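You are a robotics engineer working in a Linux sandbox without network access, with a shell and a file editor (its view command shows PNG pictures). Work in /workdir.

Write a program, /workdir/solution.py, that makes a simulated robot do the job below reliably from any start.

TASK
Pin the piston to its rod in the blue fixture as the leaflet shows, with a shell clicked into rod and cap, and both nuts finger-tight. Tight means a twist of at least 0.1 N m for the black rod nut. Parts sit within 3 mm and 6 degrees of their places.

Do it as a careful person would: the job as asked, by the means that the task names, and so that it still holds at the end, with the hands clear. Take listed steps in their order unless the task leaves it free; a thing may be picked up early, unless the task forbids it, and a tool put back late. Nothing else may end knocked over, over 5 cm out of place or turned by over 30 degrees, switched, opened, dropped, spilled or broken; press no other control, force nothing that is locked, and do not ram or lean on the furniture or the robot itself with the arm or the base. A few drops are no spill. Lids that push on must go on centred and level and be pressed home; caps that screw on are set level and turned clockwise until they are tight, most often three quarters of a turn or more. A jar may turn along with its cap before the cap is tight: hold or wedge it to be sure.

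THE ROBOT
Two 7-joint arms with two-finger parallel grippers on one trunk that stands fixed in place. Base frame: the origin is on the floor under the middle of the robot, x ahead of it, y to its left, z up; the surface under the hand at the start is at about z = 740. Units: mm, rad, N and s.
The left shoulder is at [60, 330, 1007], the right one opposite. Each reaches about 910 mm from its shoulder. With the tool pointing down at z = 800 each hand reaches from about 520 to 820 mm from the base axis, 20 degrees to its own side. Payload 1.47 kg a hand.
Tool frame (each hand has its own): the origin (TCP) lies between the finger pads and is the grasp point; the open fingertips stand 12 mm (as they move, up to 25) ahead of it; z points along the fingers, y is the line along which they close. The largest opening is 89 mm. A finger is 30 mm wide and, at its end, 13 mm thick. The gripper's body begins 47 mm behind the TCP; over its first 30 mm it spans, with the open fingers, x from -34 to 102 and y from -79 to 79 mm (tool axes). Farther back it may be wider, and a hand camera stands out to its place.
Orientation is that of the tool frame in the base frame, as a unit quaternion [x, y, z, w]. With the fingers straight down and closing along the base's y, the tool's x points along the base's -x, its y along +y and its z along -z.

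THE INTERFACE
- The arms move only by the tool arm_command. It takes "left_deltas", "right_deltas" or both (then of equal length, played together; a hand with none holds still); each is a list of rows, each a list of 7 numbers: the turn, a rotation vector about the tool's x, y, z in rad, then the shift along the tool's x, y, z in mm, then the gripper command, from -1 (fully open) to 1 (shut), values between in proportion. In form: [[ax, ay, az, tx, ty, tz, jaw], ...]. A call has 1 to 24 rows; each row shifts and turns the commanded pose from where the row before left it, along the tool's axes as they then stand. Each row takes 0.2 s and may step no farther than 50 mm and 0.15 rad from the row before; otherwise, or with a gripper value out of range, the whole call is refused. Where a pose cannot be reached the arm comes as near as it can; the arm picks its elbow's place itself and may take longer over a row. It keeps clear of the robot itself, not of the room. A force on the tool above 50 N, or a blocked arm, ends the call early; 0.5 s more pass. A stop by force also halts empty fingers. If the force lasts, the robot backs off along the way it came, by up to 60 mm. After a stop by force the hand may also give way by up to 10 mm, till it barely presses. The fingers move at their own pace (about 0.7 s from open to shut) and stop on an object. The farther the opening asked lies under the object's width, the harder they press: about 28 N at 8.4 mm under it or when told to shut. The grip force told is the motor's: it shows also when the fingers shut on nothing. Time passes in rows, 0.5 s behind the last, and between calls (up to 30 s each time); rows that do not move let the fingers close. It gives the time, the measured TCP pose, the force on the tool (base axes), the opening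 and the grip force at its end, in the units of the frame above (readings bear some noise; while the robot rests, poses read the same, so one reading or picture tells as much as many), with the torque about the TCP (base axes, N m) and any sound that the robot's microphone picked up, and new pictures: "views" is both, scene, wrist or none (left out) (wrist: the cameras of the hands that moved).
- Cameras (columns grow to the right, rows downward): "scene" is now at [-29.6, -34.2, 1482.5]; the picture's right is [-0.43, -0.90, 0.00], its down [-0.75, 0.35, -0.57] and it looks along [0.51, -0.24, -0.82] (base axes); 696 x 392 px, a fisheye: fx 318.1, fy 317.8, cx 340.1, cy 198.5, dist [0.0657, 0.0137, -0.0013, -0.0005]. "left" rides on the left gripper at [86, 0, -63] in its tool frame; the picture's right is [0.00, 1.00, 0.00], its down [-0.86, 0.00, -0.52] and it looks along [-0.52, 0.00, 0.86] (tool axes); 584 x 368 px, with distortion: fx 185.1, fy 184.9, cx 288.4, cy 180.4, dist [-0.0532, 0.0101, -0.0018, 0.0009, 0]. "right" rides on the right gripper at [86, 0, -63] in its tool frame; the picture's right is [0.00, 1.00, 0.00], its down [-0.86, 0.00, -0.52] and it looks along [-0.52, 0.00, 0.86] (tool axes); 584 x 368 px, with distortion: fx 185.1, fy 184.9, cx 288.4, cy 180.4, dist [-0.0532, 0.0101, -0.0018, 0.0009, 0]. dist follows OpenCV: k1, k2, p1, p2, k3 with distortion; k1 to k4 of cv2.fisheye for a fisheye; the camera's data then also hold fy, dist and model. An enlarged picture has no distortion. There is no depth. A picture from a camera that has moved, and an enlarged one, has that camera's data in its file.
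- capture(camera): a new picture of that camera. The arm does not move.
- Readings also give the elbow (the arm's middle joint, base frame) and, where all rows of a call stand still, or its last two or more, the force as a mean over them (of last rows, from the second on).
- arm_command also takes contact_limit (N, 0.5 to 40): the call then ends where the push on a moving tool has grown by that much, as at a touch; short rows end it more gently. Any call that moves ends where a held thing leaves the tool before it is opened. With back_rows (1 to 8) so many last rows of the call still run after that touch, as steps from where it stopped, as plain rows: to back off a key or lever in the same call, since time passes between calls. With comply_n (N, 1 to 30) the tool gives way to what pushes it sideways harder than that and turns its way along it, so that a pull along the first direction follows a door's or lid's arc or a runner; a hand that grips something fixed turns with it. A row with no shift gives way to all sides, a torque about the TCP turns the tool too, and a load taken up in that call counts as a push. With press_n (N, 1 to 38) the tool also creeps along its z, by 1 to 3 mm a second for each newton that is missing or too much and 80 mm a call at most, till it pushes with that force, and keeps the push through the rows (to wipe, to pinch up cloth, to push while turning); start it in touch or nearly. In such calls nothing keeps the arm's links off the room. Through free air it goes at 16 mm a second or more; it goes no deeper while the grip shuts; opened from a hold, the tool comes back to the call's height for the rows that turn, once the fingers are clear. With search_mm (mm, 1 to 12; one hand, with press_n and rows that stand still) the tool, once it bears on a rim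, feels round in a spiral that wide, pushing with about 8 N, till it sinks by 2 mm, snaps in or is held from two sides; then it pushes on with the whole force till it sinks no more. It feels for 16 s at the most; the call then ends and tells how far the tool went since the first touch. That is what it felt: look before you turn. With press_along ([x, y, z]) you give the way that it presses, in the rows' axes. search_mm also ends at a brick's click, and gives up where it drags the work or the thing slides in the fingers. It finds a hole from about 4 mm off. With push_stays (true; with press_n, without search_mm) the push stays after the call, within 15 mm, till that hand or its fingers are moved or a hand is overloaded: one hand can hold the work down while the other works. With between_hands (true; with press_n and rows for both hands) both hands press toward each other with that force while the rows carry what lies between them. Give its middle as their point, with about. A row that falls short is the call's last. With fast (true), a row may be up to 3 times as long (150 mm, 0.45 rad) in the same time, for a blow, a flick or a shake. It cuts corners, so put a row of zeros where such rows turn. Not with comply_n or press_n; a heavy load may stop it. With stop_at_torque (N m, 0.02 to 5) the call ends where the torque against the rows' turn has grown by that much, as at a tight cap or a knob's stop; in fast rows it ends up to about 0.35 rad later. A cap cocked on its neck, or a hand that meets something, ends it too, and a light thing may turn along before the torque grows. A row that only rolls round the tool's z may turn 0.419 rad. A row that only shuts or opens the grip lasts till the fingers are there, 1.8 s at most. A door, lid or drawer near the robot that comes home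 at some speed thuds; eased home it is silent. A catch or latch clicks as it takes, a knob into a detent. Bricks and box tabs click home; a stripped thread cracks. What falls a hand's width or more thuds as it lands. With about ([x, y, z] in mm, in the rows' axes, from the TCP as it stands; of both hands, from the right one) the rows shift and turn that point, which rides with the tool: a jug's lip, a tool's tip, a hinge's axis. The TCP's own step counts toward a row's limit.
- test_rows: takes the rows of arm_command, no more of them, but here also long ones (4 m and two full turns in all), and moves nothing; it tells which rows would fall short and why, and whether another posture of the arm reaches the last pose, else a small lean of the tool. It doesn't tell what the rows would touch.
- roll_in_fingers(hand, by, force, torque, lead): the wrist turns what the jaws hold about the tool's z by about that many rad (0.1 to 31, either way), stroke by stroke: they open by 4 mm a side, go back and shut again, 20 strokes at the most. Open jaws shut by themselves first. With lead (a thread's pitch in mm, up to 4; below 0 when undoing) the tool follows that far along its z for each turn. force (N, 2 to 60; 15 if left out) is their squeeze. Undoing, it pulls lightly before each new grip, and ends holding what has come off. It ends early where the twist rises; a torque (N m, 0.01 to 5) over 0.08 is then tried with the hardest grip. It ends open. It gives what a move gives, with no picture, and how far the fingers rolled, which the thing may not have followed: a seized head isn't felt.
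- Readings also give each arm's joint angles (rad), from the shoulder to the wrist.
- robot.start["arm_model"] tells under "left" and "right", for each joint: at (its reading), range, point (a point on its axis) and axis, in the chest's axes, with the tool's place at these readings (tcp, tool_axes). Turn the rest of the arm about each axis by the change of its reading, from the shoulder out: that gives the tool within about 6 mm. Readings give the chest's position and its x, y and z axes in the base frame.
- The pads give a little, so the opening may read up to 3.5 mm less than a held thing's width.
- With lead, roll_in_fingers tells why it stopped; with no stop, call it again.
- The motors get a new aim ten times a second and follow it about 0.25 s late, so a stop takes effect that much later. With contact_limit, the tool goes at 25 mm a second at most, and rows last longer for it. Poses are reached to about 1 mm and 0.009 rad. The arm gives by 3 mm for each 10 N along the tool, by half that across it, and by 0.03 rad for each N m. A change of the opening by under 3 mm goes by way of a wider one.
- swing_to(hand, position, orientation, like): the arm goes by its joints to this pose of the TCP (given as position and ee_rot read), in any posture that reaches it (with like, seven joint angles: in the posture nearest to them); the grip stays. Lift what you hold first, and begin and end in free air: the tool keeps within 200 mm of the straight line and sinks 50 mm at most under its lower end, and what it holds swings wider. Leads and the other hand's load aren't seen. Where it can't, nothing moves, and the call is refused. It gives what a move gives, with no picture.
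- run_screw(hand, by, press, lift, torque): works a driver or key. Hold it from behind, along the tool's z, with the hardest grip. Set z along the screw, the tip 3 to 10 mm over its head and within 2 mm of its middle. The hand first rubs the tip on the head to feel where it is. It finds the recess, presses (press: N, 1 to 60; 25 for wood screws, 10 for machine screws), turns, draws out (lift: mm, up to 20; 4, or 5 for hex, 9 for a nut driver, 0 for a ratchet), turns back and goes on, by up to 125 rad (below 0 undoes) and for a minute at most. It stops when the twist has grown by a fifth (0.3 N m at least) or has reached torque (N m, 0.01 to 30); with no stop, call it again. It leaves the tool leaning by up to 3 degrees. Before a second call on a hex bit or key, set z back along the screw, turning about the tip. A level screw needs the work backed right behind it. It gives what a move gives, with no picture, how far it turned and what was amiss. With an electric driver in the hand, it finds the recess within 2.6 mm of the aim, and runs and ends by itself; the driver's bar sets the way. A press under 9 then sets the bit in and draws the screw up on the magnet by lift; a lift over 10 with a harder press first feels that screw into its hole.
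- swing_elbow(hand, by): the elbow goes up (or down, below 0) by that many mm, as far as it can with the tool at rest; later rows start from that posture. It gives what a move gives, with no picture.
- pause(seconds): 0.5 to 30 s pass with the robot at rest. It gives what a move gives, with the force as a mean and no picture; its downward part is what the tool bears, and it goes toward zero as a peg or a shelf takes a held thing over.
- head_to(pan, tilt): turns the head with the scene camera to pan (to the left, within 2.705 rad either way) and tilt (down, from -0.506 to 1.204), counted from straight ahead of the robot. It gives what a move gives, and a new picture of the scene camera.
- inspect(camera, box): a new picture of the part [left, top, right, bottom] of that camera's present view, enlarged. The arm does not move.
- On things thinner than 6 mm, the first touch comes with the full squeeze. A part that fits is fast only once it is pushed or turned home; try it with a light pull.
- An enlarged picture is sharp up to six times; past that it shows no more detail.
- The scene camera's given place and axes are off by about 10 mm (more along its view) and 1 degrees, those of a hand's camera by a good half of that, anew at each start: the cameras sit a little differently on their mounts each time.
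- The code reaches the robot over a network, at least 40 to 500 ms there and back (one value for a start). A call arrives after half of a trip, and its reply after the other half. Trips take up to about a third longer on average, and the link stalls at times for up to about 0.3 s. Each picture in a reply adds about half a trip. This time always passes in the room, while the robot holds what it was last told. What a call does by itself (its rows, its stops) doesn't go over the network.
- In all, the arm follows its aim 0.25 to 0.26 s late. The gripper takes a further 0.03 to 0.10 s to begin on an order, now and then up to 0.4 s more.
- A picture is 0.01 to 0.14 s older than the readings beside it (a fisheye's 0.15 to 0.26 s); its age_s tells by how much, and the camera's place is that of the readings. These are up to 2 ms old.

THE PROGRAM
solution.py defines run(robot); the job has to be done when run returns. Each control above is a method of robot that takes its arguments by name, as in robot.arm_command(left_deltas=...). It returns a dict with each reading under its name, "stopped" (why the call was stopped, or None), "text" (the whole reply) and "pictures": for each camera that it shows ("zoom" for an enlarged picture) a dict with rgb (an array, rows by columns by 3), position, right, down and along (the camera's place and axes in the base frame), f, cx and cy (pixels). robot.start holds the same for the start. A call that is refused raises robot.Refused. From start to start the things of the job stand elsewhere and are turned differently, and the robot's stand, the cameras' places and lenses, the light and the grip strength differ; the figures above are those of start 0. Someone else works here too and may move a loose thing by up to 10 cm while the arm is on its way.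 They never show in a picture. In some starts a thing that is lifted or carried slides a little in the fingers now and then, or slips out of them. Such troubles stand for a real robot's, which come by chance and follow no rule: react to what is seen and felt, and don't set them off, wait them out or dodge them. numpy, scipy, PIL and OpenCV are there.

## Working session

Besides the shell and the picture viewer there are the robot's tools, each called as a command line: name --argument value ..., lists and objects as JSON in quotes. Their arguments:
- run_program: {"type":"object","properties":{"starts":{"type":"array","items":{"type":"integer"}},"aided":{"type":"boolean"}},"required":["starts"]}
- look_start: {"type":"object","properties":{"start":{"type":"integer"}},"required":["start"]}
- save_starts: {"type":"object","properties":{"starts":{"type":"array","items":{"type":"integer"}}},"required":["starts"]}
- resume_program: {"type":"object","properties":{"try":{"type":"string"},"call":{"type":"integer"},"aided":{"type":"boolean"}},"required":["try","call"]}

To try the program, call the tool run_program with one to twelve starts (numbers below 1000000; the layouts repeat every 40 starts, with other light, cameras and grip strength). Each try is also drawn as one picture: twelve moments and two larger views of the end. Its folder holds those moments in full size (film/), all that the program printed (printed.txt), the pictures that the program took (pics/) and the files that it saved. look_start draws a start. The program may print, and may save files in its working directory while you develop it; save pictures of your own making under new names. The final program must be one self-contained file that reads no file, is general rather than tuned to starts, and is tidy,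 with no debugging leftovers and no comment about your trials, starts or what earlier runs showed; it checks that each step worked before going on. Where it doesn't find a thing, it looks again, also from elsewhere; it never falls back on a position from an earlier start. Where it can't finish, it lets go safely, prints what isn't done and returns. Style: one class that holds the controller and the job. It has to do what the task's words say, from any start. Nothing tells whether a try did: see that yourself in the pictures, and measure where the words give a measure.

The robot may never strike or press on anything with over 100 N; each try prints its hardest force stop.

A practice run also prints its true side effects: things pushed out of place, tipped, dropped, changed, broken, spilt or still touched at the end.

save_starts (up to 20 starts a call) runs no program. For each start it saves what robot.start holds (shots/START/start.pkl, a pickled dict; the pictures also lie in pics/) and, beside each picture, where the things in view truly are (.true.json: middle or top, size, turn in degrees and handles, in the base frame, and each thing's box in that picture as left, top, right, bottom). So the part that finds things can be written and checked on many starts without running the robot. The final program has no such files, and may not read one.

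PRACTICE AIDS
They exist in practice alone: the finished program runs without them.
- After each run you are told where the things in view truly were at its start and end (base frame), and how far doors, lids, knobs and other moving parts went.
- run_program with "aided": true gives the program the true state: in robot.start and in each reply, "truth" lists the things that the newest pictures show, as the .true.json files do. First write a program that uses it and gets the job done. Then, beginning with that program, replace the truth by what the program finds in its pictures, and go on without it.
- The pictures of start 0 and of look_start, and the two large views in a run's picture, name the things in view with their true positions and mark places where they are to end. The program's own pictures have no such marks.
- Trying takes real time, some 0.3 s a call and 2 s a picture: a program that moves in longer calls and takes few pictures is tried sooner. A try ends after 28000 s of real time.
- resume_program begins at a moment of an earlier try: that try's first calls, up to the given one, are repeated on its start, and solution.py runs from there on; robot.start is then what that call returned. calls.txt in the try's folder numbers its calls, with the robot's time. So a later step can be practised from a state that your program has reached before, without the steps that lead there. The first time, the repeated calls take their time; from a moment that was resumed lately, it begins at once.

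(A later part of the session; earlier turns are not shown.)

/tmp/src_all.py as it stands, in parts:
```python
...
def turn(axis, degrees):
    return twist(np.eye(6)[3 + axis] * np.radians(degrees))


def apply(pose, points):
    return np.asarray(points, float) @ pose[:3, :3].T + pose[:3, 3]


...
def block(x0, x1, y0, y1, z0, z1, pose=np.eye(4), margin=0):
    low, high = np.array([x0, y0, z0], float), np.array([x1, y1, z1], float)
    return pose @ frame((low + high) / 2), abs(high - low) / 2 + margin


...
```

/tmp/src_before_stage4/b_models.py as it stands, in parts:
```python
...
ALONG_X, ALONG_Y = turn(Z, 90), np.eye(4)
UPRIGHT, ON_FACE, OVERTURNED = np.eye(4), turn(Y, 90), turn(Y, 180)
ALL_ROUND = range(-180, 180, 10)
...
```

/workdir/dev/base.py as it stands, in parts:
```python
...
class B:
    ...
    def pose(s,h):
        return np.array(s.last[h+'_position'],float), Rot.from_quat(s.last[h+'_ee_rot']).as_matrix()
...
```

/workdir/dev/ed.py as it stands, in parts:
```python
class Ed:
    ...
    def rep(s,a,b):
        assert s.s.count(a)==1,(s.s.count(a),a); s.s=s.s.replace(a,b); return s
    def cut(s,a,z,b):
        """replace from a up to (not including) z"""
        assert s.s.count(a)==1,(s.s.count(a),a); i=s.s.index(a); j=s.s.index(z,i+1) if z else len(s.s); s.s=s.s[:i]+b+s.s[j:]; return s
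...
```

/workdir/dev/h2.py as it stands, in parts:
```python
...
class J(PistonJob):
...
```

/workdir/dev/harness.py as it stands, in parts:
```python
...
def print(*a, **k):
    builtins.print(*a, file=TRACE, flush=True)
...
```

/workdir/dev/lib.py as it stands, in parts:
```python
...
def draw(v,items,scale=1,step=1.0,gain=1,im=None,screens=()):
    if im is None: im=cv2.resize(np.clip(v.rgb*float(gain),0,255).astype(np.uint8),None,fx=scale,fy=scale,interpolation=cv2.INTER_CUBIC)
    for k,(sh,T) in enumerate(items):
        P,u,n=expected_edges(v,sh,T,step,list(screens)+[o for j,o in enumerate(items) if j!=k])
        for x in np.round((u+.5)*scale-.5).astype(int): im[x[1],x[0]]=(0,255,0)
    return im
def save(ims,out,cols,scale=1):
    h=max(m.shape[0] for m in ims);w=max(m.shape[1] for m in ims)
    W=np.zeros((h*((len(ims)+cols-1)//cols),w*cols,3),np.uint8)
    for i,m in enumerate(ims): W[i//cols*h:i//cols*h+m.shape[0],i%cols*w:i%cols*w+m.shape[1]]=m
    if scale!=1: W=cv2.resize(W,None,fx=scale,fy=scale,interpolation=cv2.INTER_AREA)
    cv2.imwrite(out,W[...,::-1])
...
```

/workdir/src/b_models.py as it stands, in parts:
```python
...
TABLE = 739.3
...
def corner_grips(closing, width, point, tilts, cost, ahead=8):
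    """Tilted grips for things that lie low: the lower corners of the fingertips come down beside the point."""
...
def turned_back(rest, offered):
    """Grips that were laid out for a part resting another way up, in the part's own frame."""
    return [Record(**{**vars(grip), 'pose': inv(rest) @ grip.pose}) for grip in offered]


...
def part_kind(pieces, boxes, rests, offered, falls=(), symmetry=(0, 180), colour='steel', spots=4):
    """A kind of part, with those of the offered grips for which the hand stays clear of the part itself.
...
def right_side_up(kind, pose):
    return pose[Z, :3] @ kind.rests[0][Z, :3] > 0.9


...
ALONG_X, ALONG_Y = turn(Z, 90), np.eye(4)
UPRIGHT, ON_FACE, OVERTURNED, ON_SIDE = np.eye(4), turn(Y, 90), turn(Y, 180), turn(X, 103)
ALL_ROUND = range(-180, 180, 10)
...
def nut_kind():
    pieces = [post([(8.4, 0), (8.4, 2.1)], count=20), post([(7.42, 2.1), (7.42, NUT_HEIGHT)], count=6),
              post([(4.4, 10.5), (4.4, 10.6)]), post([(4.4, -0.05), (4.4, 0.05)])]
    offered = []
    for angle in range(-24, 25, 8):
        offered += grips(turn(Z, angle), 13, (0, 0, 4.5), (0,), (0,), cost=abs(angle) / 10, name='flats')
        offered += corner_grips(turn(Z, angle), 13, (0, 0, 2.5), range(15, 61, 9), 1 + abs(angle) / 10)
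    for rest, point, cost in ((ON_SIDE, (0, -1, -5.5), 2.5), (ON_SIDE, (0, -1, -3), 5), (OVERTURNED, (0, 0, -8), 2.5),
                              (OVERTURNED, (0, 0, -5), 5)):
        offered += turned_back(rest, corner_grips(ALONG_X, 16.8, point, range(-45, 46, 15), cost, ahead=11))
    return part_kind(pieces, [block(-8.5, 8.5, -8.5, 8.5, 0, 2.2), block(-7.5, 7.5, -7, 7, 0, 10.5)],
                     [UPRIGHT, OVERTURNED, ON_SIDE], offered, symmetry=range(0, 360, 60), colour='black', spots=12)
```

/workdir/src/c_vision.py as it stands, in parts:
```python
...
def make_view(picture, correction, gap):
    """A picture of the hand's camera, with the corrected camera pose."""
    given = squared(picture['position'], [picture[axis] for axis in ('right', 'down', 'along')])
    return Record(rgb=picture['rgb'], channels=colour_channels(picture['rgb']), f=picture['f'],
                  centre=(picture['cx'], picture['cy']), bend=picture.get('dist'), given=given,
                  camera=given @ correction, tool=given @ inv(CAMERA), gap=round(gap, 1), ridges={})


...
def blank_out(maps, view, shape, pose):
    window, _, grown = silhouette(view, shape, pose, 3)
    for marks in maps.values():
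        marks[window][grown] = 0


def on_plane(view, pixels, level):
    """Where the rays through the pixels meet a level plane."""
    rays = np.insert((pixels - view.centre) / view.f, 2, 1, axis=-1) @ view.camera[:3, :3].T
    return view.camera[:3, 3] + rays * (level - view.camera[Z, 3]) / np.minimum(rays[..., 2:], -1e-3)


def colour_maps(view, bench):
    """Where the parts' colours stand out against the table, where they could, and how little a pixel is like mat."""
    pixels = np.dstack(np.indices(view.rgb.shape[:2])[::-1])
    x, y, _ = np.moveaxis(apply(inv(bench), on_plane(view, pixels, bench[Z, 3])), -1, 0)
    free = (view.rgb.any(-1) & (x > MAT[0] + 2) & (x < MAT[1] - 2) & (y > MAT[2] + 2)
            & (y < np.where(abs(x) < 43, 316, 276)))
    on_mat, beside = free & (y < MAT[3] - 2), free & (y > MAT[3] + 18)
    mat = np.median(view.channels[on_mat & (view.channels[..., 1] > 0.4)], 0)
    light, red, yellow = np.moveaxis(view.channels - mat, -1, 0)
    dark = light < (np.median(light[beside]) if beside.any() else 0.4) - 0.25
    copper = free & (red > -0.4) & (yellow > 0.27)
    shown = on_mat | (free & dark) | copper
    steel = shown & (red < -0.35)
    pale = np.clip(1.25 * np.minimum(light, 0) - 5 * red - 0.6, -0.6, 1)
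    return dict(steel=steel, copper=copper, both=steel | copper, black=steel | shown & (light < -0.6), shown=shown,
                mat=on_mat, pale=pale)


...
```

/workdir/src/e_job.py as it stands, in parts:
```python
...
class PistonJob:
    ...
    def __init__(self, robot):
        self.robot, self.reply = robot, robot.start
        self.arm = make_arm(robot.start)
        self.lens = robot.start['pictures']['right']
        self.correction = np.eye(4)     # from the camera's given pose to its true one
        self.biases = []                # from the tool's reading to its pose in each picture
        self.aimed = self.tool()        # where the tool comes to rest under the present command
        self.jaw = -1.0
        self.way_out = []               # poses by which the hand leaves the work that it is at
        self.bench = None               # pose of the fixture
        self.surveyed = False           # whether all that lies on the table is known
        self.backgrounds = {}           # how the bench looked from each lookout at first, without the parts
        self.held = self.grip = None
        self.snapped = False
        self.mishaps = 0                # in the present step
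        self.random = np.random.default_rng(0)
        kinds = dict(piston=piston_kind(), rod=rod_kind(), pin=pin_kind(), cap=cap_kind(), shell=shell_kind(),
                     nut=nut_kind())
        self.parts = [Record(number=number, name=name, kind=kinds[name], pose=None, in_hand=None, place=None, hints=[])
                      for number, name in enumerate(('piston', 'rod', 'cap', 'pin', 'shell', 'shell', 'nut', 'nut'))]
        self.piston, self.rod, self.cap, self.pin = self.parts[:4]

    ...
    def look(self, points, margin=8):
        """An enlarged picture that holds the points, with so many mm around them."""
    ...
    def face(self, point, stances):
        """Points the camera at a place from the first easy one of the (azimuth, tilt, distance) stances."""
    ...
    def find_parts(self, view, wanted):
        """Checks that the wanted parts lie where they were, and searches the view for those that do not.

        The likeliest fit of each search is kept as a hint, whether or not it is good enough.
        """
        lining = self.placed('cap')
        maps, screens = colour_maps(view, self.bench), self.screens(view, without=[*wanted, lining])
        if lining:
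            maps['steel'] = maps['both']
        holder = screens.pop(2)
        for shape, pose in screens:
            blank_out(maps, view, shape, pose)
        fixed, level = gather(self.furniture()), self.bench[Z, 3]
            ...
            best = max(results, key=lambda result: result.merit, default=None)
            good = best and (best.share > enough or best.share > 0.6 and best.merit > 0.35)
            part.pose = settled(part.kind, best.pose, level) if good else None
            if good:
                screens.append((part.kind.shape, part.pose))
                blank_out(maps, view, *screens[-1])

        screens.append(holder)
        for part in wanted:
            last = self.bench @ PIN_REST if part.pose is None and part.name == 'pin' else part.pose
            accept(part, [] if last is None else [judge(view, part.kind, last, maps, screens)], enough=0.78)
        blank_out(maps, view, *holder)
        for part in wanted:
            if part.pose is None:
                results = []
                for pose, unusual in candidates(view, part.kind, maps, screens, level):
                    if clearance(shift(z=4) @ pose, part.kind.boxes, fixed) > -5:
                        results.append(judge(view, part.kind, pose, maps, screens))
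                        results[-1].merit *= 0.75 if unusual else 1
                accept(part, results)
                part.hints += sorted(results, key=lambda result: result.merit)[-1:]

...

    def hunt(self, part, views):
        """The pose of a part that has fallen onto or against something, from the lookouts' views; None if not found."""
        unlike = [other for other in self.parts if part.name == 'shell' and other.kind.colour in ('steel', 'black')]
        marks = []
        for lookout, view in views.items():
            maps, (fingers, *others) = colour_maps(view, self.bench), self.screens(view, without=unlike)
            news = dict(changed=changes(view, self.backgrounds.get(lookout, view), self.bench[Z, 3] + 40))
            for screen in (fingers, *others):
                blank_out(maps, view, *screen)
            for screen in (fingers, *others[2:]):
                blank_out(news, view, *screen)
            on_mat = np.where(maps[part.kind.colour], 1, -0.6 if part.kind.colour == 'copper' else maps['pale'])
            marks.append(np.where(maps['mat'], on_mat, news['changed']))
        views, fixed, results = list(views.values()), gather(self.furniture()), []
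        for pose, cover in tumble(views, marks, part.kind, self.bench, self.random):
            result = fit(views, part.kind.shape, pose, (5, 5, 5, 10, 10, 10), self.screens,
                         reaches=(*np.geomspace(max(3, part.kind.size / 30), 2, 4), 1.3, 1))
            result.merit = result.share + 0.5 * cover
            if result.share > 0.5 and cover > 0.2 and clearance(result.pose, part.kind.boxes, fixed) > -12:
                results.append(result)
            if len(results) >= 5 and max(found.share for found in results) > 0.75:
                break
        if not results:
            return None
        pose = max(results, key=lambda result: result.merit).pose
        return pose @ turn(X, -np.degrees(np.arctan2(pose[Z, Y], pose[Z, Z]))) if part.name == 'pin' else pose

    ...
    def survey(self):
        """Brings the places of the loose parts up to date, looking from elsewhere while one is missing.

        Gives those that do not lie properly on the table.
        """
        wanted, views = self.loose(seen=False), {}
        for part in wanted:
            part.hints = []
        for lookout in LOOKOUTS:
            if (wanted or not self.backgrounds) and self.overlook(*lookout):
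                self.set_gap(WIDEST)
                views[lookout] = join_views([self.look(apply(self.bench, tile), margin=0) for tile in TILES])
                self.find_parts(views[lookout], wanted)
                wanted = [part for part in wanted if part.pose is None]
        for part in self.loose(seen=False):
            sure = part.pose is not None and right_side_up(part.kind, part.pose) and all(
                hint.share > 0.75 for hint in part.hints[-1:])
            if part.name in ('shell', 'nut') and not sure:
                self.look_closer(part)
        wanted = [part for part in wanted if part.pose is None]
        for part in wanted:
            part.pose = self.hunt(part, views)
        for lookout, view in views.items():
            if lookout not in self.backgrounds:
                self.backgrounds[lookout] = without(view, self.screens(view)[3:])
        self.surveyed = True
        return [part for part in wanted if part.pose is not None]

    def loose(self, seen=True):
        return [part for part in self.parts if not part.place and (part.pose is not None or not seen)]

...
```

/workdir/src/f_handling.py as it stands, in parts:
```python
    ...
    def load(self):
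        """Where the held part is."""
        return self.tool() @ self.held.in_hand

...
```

View /tmp/v.png

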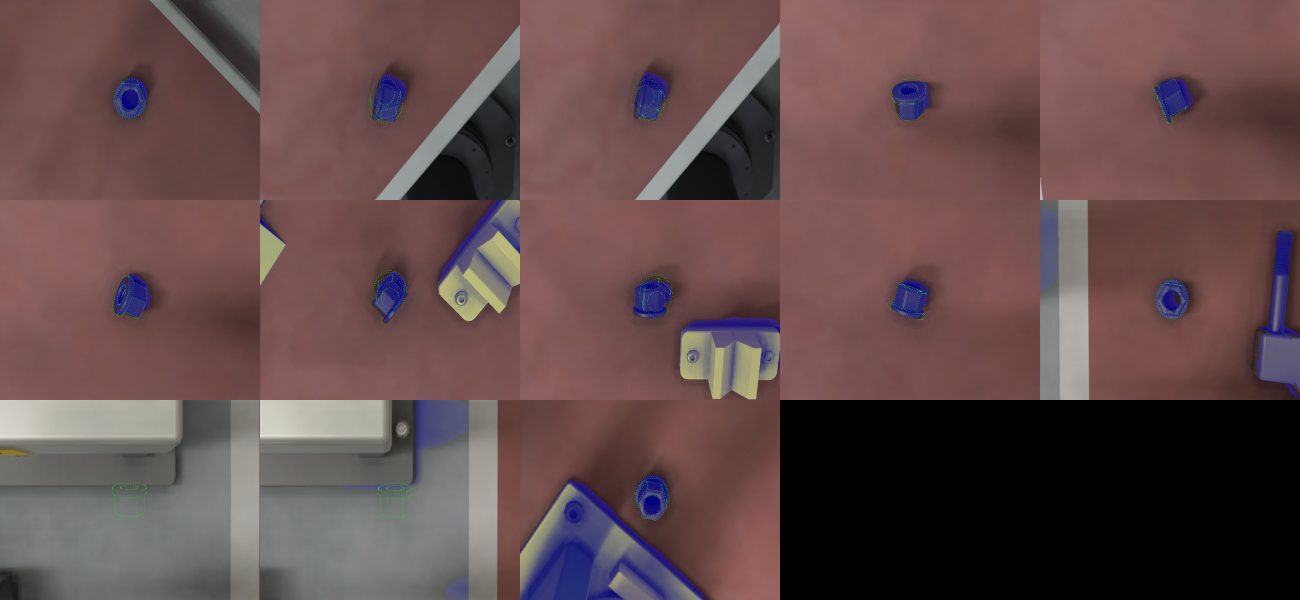

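```bash
cd /workdir; cat > /tmp/e6.py <<'E'
exec(open('/workdir/dev/ed.py').read())
with Ed('c_vision.py') as e:
    e.rep('''    mat = np.median(view.channels[on_mat & (view.channels[..., 1] > 0.4)], 0)
''', '''    reddish = view.channels[on_mat & (view.channels[..., 1] > 0.4)]
    mat = np.median(reddish, 0) if len(reddish) else (np.median(view.channels[..., 0]) - 0.25, 0.6, 0.05)
''')
with Ed('b_models.py') as e:
    e.rep("UPRIGHT, ON_FACE, OVERTURNED, ON_SIDE = np.eye(4), turn(Y, 90), turn(Y, 180), turn(X, 103)",
          "UPRIGHT, ON_FACE, OVERTURNED = np.eye(4), turn(Y, 90), turn(Y, 180)")
    e.cut("    for rest, point, cost in ((ON_SIDE", "    return part_kind(pieces, [block(-8.5, 8.5, -8.5", '''    on_flat, on_corner = turn(X, 103), turn(X, 96.6) @ turn(Z, 30)
    for rest, point in ((on_flat, (0, -1, -5.5)), (on_corner, (0, -1, -5.5)), (OVERTURNED, (0, 0, -8))):
        for higher in (0, 2.5):
            offered += turned_back(rest, corner_grips(ALONG_X, 16.8, np.add(point, (0, 0, higher)), range(-45, 46, 15),
                                                      2.5 + higher, ahead=11))
''')
    e.rep("[UPRIGHT, OVERTURNED, ON_SIDE], offered, symmetry=range(0, 360, 60), colour='black', spots=12)",
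          "[UPRIGHT, OVERTURNED, on_flat], offered, [on_corner], range(0, 360, 60), 'black', spots=12)")
with Ed('e_job.py') as e:
    e.rep(", place=None, hints=[])", ", place=None)")
    e.rep('''        The likeliest fit of each search is kept as a hint, whether or not it is good enough.
''', '''        Gives each part that was searched for with its likeliest fit, whether or not that was good enough.
''')
    e.rep('''        blank_out(maps, view, *holder)
        for part in wanted:
''', '''        blank_out(maps, view, *holder)
        hints = []
        for part in wanted:
''')
    e.cut("                part.hints += sorted", "    def hunt", '''                hints += [(part, max(results, key=lambda result: result.merit))] if results else []
        return hints

    def look_closer(self, part, hint):
        """Searches for a small part from close by, unless the fit from afar leaves no doubt."""
        point = apply(hint.pose, part.kind.middle)
        sure = part.pose is not None and right_side_up(part.kind, part.pose) and hint.share > 0.75
        if part.name in ('shell', 'nut') and not sure and hint.merit > 0.15 and self.face(
                point, [(azimuth, tilt, far) for far in (190, 250) for tilt in (10, 30) for azimuth in (0, -50, 50)]):
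            part.pose = None
            self.find_parts(self.look(point[None], margin=15 + part.kind.size), [part])

''')
    e.rep('''        for part in wanted:
            part.hints = []
''', '')
    e.rep('''                self.find_parts(views[lookout], wanted)
''', '''                for part, hint in self.find_parts(views[lookout], wanted):
                    self.look_closer(part, hint)
''')
    e.cut("        for part in self.loose(seen=False):\n            sure", "        for part in wanted:\n            part.pose = self.hunt", "")
E
python3 /tmp/e6.py; grep -n "ON_SIDE" src/*.py; sed -n '/def survey/,/def loose/p' src/e_job.py; cat > dev/v_4.py <<'E'
exec(open('/workdir/dev/h2.py').read().split("if __name__")[0])
ims=[]
for run in sys.argv[1:]:
    L=pickle.load(open(f'runs/{run}/log.pkl','rb')); files=sorted((f for f in glob.glob(f'runs/{run}/pics/*.png') if not f.split('/')[-1].startswith('000')),key=lambda f:int(f.split('/')[-1].split('_')[0]))
    for k,l in enumerate(L):
        if l['tag']=='over' and (l['reading'][2,3]-TABLE)<260 and len(ims)<24:
            v=make_view(dict(l['pic'],rgb=cv2.imread(files[k])[...,::-1].copy()),l['correction'],l['gap'])
            j=J(l); p=[p for p in j.parts if p.name=='nut' and p.pose is None]
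            if not p: continue
            p=p[0]; t0=time.time(); H=j.find_parts(v,[p]); c=on_plane(v,np.array(v.rgb.shape[1::-1])/2,TABLE)
            tr=[(apply(inv(j.bench),t['centre']).round(1).tolist(),t['yaw'],t['tilt']) for t in l['truth'] or [] if t['name']=='black rod nut' and norm(t['centre']-c)<30]
            print(run,l['n'],tr,p.pose is not None,[(apply(inv(j.bench)@h.pose,p.kind.middle).round(1),f'{np.degrees(np.arccos(h.pose[2,2])):.0f} {h.share:.2f} {h.merit:.2f}') for _,h in H],f'{time.time()-t0:.1f}s')
            im=draw(v,[(p.kind.shape,h.pose) for _,h in H],gain=1.6)
            ims.append(im[86:286,192:392])
save(ims,'/tmp/v.png',6)
E
python3 dev/v_4.py 035_start15 035_start28 035_start37 035_start30 035_start26 035_start23 2>&1 | cut -c1-170
```

```text
    def survey(self):
        """Brings the places of the loose parts up to date, looking from elsewhere while one is missing.

        Gives those that do not lie properly on the table.
        """
        wanted, views = self.loose(seen=False), {}
        for lookout in LOOKOUTS:
            if (wanted or not self.backgrounds) and self.overlook(*lookout):
                self.set_gap(WIDEST)
                views[lookout] = join_views([self.look(apply(self.bench, tile), margin=0) for tile in TILES])
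                for part, hint in self.find_parts(views[lookout], wanted):
                    self.look_closer(part, hint)
                wanted = [part for part in wanted if part.pose is None]
        for part in wanted:
            part.pose = self.hunt(part, views)
        for lookout, view in views.items():
            if lookout not in self.backgrounds:
                self.backgrounds[lookout] = without(view, self.screens(view)[3:])
        self.surveyed = True
        return [part for part in wanted if part.pose is not None]

    def loose(self, seen=True):
Traceback (most recent call last):
  File "/workdir/dev/v_4.py", line 10, in <module>
    p=p[0]; t0=time.time(); H=j.find_parts(v,[p]); c=on_plane(v,np.array(v.rgb.shape[1::-1])/2,TABLE)
                              ~~~~~~~~~~~~^^^^^^^
  File "/tmp/src_all_6598.py", line 1423, in find_parts
    maps, screens = colour_maps(view, self.bench), self.screens(view, without=[*wanted, lining])
                                                   ~~~~~~~~~~~~^^^^^^^^^^^^^^^^^^^^^^^^^^^^^^^^^
  File "/tmp/src_all_6598.py", line 1344, in screens
    if pose is not None and part not in without:
                            ^^^^^^^^^^^^^^^^^^^
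ValueError: The truth value of an array with more than one element is ambiguous. Use a.any() or a.all()
```

View /tmp/v.png

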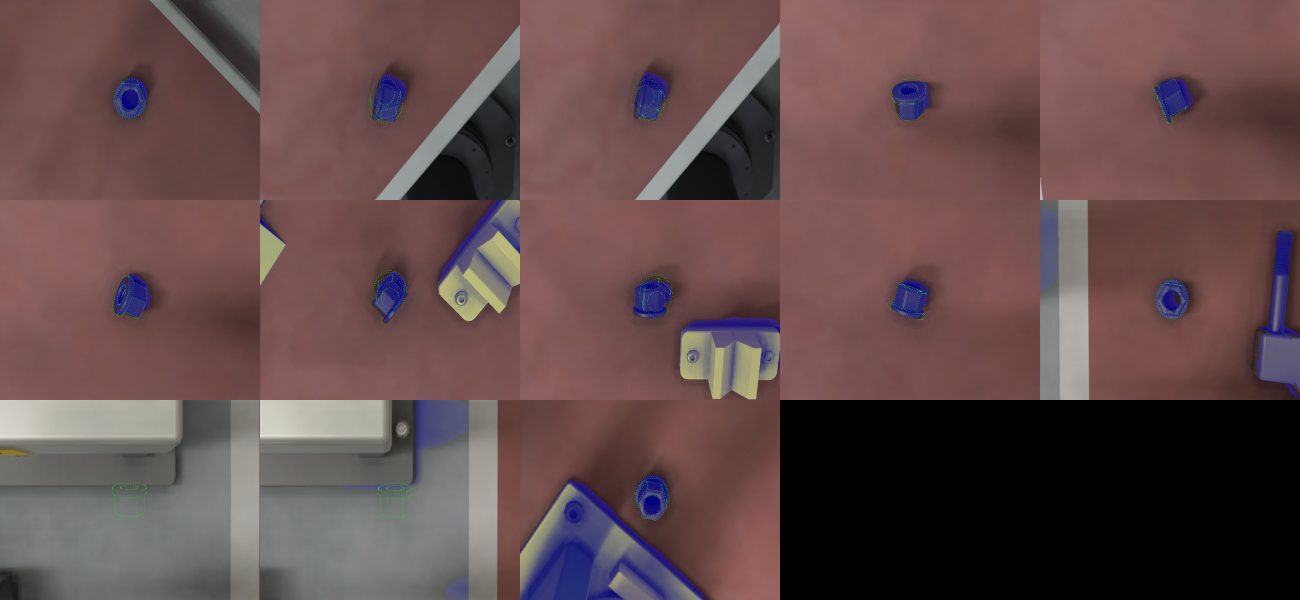

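```bash
cd /workdir && wc -l src/*.py && cat dev/h2.py && cat dev/v_4.py
```

```text
   236 src/a_geometry.py
   274 src/b_models.py
   327 src/c_vision.py
   135 src/d_arm.py
   566 src/e_job.py
   357 src/f_handling.py
   270 src/g_steps.py
    56 src/h_whole.py
     4 src/z_run.py
  2225 total
exec(open('/workdir/dev/lib.py').read())
def overviews(run):
    V=load_run('runs/'+run); out=[]; i=0
    while i<len(V):
        if V[i].tag=='over' and i+4<len(V): out.append(V[i:i+5]); i+=5
        else: i+=1
    return out
class J(PistonJob):
    def __init__(s,log,joins=()):
        s.random=np.random.default_rng(0); s.bench=log['bench']; s.held=None; s.backgrounds={}
        s.parts=[Record(name=n,kind=kinds()[n],pose=T,place=pl,in_hand=None,hints=[]) for n,T,_,pl in log['parts']]
def hunt_case(run,call,number):
    H=pickle.load(open(f'/workdir/runs/{run}/hunt_{call}_{number}.pkl','rb')); S=overviews(run)
    first=[join_views(s) for s in S[:4]]; now=[join_views(s) for s in [s for s in S if s[-1].log['n']<=call][-len(H['lookouts']):]]
    j=J(now[0].log); j.parts=[Record(number=i,name=n,kind=kinds()[n],pose=None,place=None,in_hand=None) for i,n in enumerate(('piston', 'rod', 'cap', 'pin', 'shell', 'shell', 'nut', 'nut'))]; P=list(j.parts)
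    for h,p,T in H['joins']: j.join(P[h],P[p],T)
    for n,_,T,pl in H['parts']: P[n].pose,P[n].place=T,pl
    old=J(first[-1].log)
    for k,v in zip(LOOKOUTS,first): j.backgrounds[k]=without(v,old.screens(v)[3:])
    P[number].pose=None
    truth=[(apply(inv(j.bench),t['centre']).round().tolist(),t['yaw'],t['tilt']) for t in now[0].log['truth'] or [] if NAMES.get(t['name'])==P[number].name]
    return j,P[number],dict(zip(H['lookouts'],now)),truth
def show_hunt(j,part,views,top=6):
    global tumble
    _t=tumble; R=[]; M=[]
    def spy(views,marks,*a):
        M.extend(marks)
        for x in _t(views,marks,*a): R.append(x); yield x
    tumble=spy; t0=time.time(); T=j.hunt(part,views); tumble=_t; V=list(views.values())
    print(part.name,f'{time.time()-t0:.1f}s',None if T is None else (apply(inv(j.bench)@T,part.kind.middle).round(),deg6(inv(j.bench)@T)[3:].round()))
    for P,c in R[:top]:
        r=fit(V,part.kind.shape,P,(5,5,5,10,10,10),j.screens,reaches=(*np.geomspace(max(3, part.kind.size / 30), 2, 4), 1.3, 1))
        print('    ',apply(inv(j.bench)@P,part.kind.middle).round(),P[:3,2].round(2),f'cover {c:.2f} share {r.share:.2f} n{r.count}',np.round(offset(P,r.pose)))
    P=R[0][0] if T is None else T; ims=[]
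    for v,m in zip(V,M):
        c=project(v,apply(P,part.kind.middle)).astype(int); h=int(max(60,part.kind.size*1.1))
        a=draw(v,[(part.kind.shape,P)],step=1.5); b=np.repeat((m*120+128).astype(np.uint8)[...,None],3,2)
        for im in (v.rgb,a,b): ims.append(cv2.resize(cv2.getRectSubPix(im,(2*h,2*h),tuple(c.astype(float))),(250,250),interpolation=cv2.INTER_AREA))
    save(ims,'/tmp/v.png',6)
if __name__=='__main__':
    j,part,views,truth=hunt_case(sys.argv[1],int(sys.argv[2]),int(sys.argv[3])); print(truth); show_hunt(j,part,views)
exec(open('/workdir/dev/h2.py').read().split("if __name__")[0])
ims=[]
for run in sys.argv[1:]:
    L=pickle.load(open(f'runs/{run}/log.pkl','rb')); files=sorted((f for f in glob.glob(f'runs/{run}/pics/*.png') if not f.split('/')[-1].startswith('000')),key=lambda f:int(f.split('/')[-1].split('_')[0]))
    for k,l in enumerate(L):
        if l['tag']=='over' and (l['reading'][2,3]-TABLE)<260 and len(ims)<24:
            v=make_view(dict(l['pic'],rgb=cv2.imread(files[k])[...,::-1].copy()),l['correction'],l['gap'])
            j=J(l); p=[p for p in j.parts if p.name=='nut' and p.pose is None]
            if not p: continue
            p=p[0]; t0=time.time(); H=j.find_parts(v,[p]); c=on_plane(v,np.array(v.rgb.shape[1::-1])/2,TABLE)
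            tr=[(apply(inv(j.bench),t['centre']).round(1).tolist(),t['yaw'],t['tilt']) for t in l['truth'] or [] if t['name']=='black rod nut' and norm(t['centre']-c)<30]
            print(run,l['n'],tr,p.pose is not None,[(apply(inv(j.bench)@h.pose,p.kind.middle).round(1),f'{np.degrees(np.arccos(h.pose[2,2])):.0f} {h.share:.2f} {h.merit:.2f}') for _,h in H],f'{time.time()-t0:.1f}s')
            im=draw(v,[(p.kind.shape,h.pose) for _,h in H],gain=1.6)
            ims.append(im[86:286,192:392])
save(ims,'/tmp/v.png',6)
```

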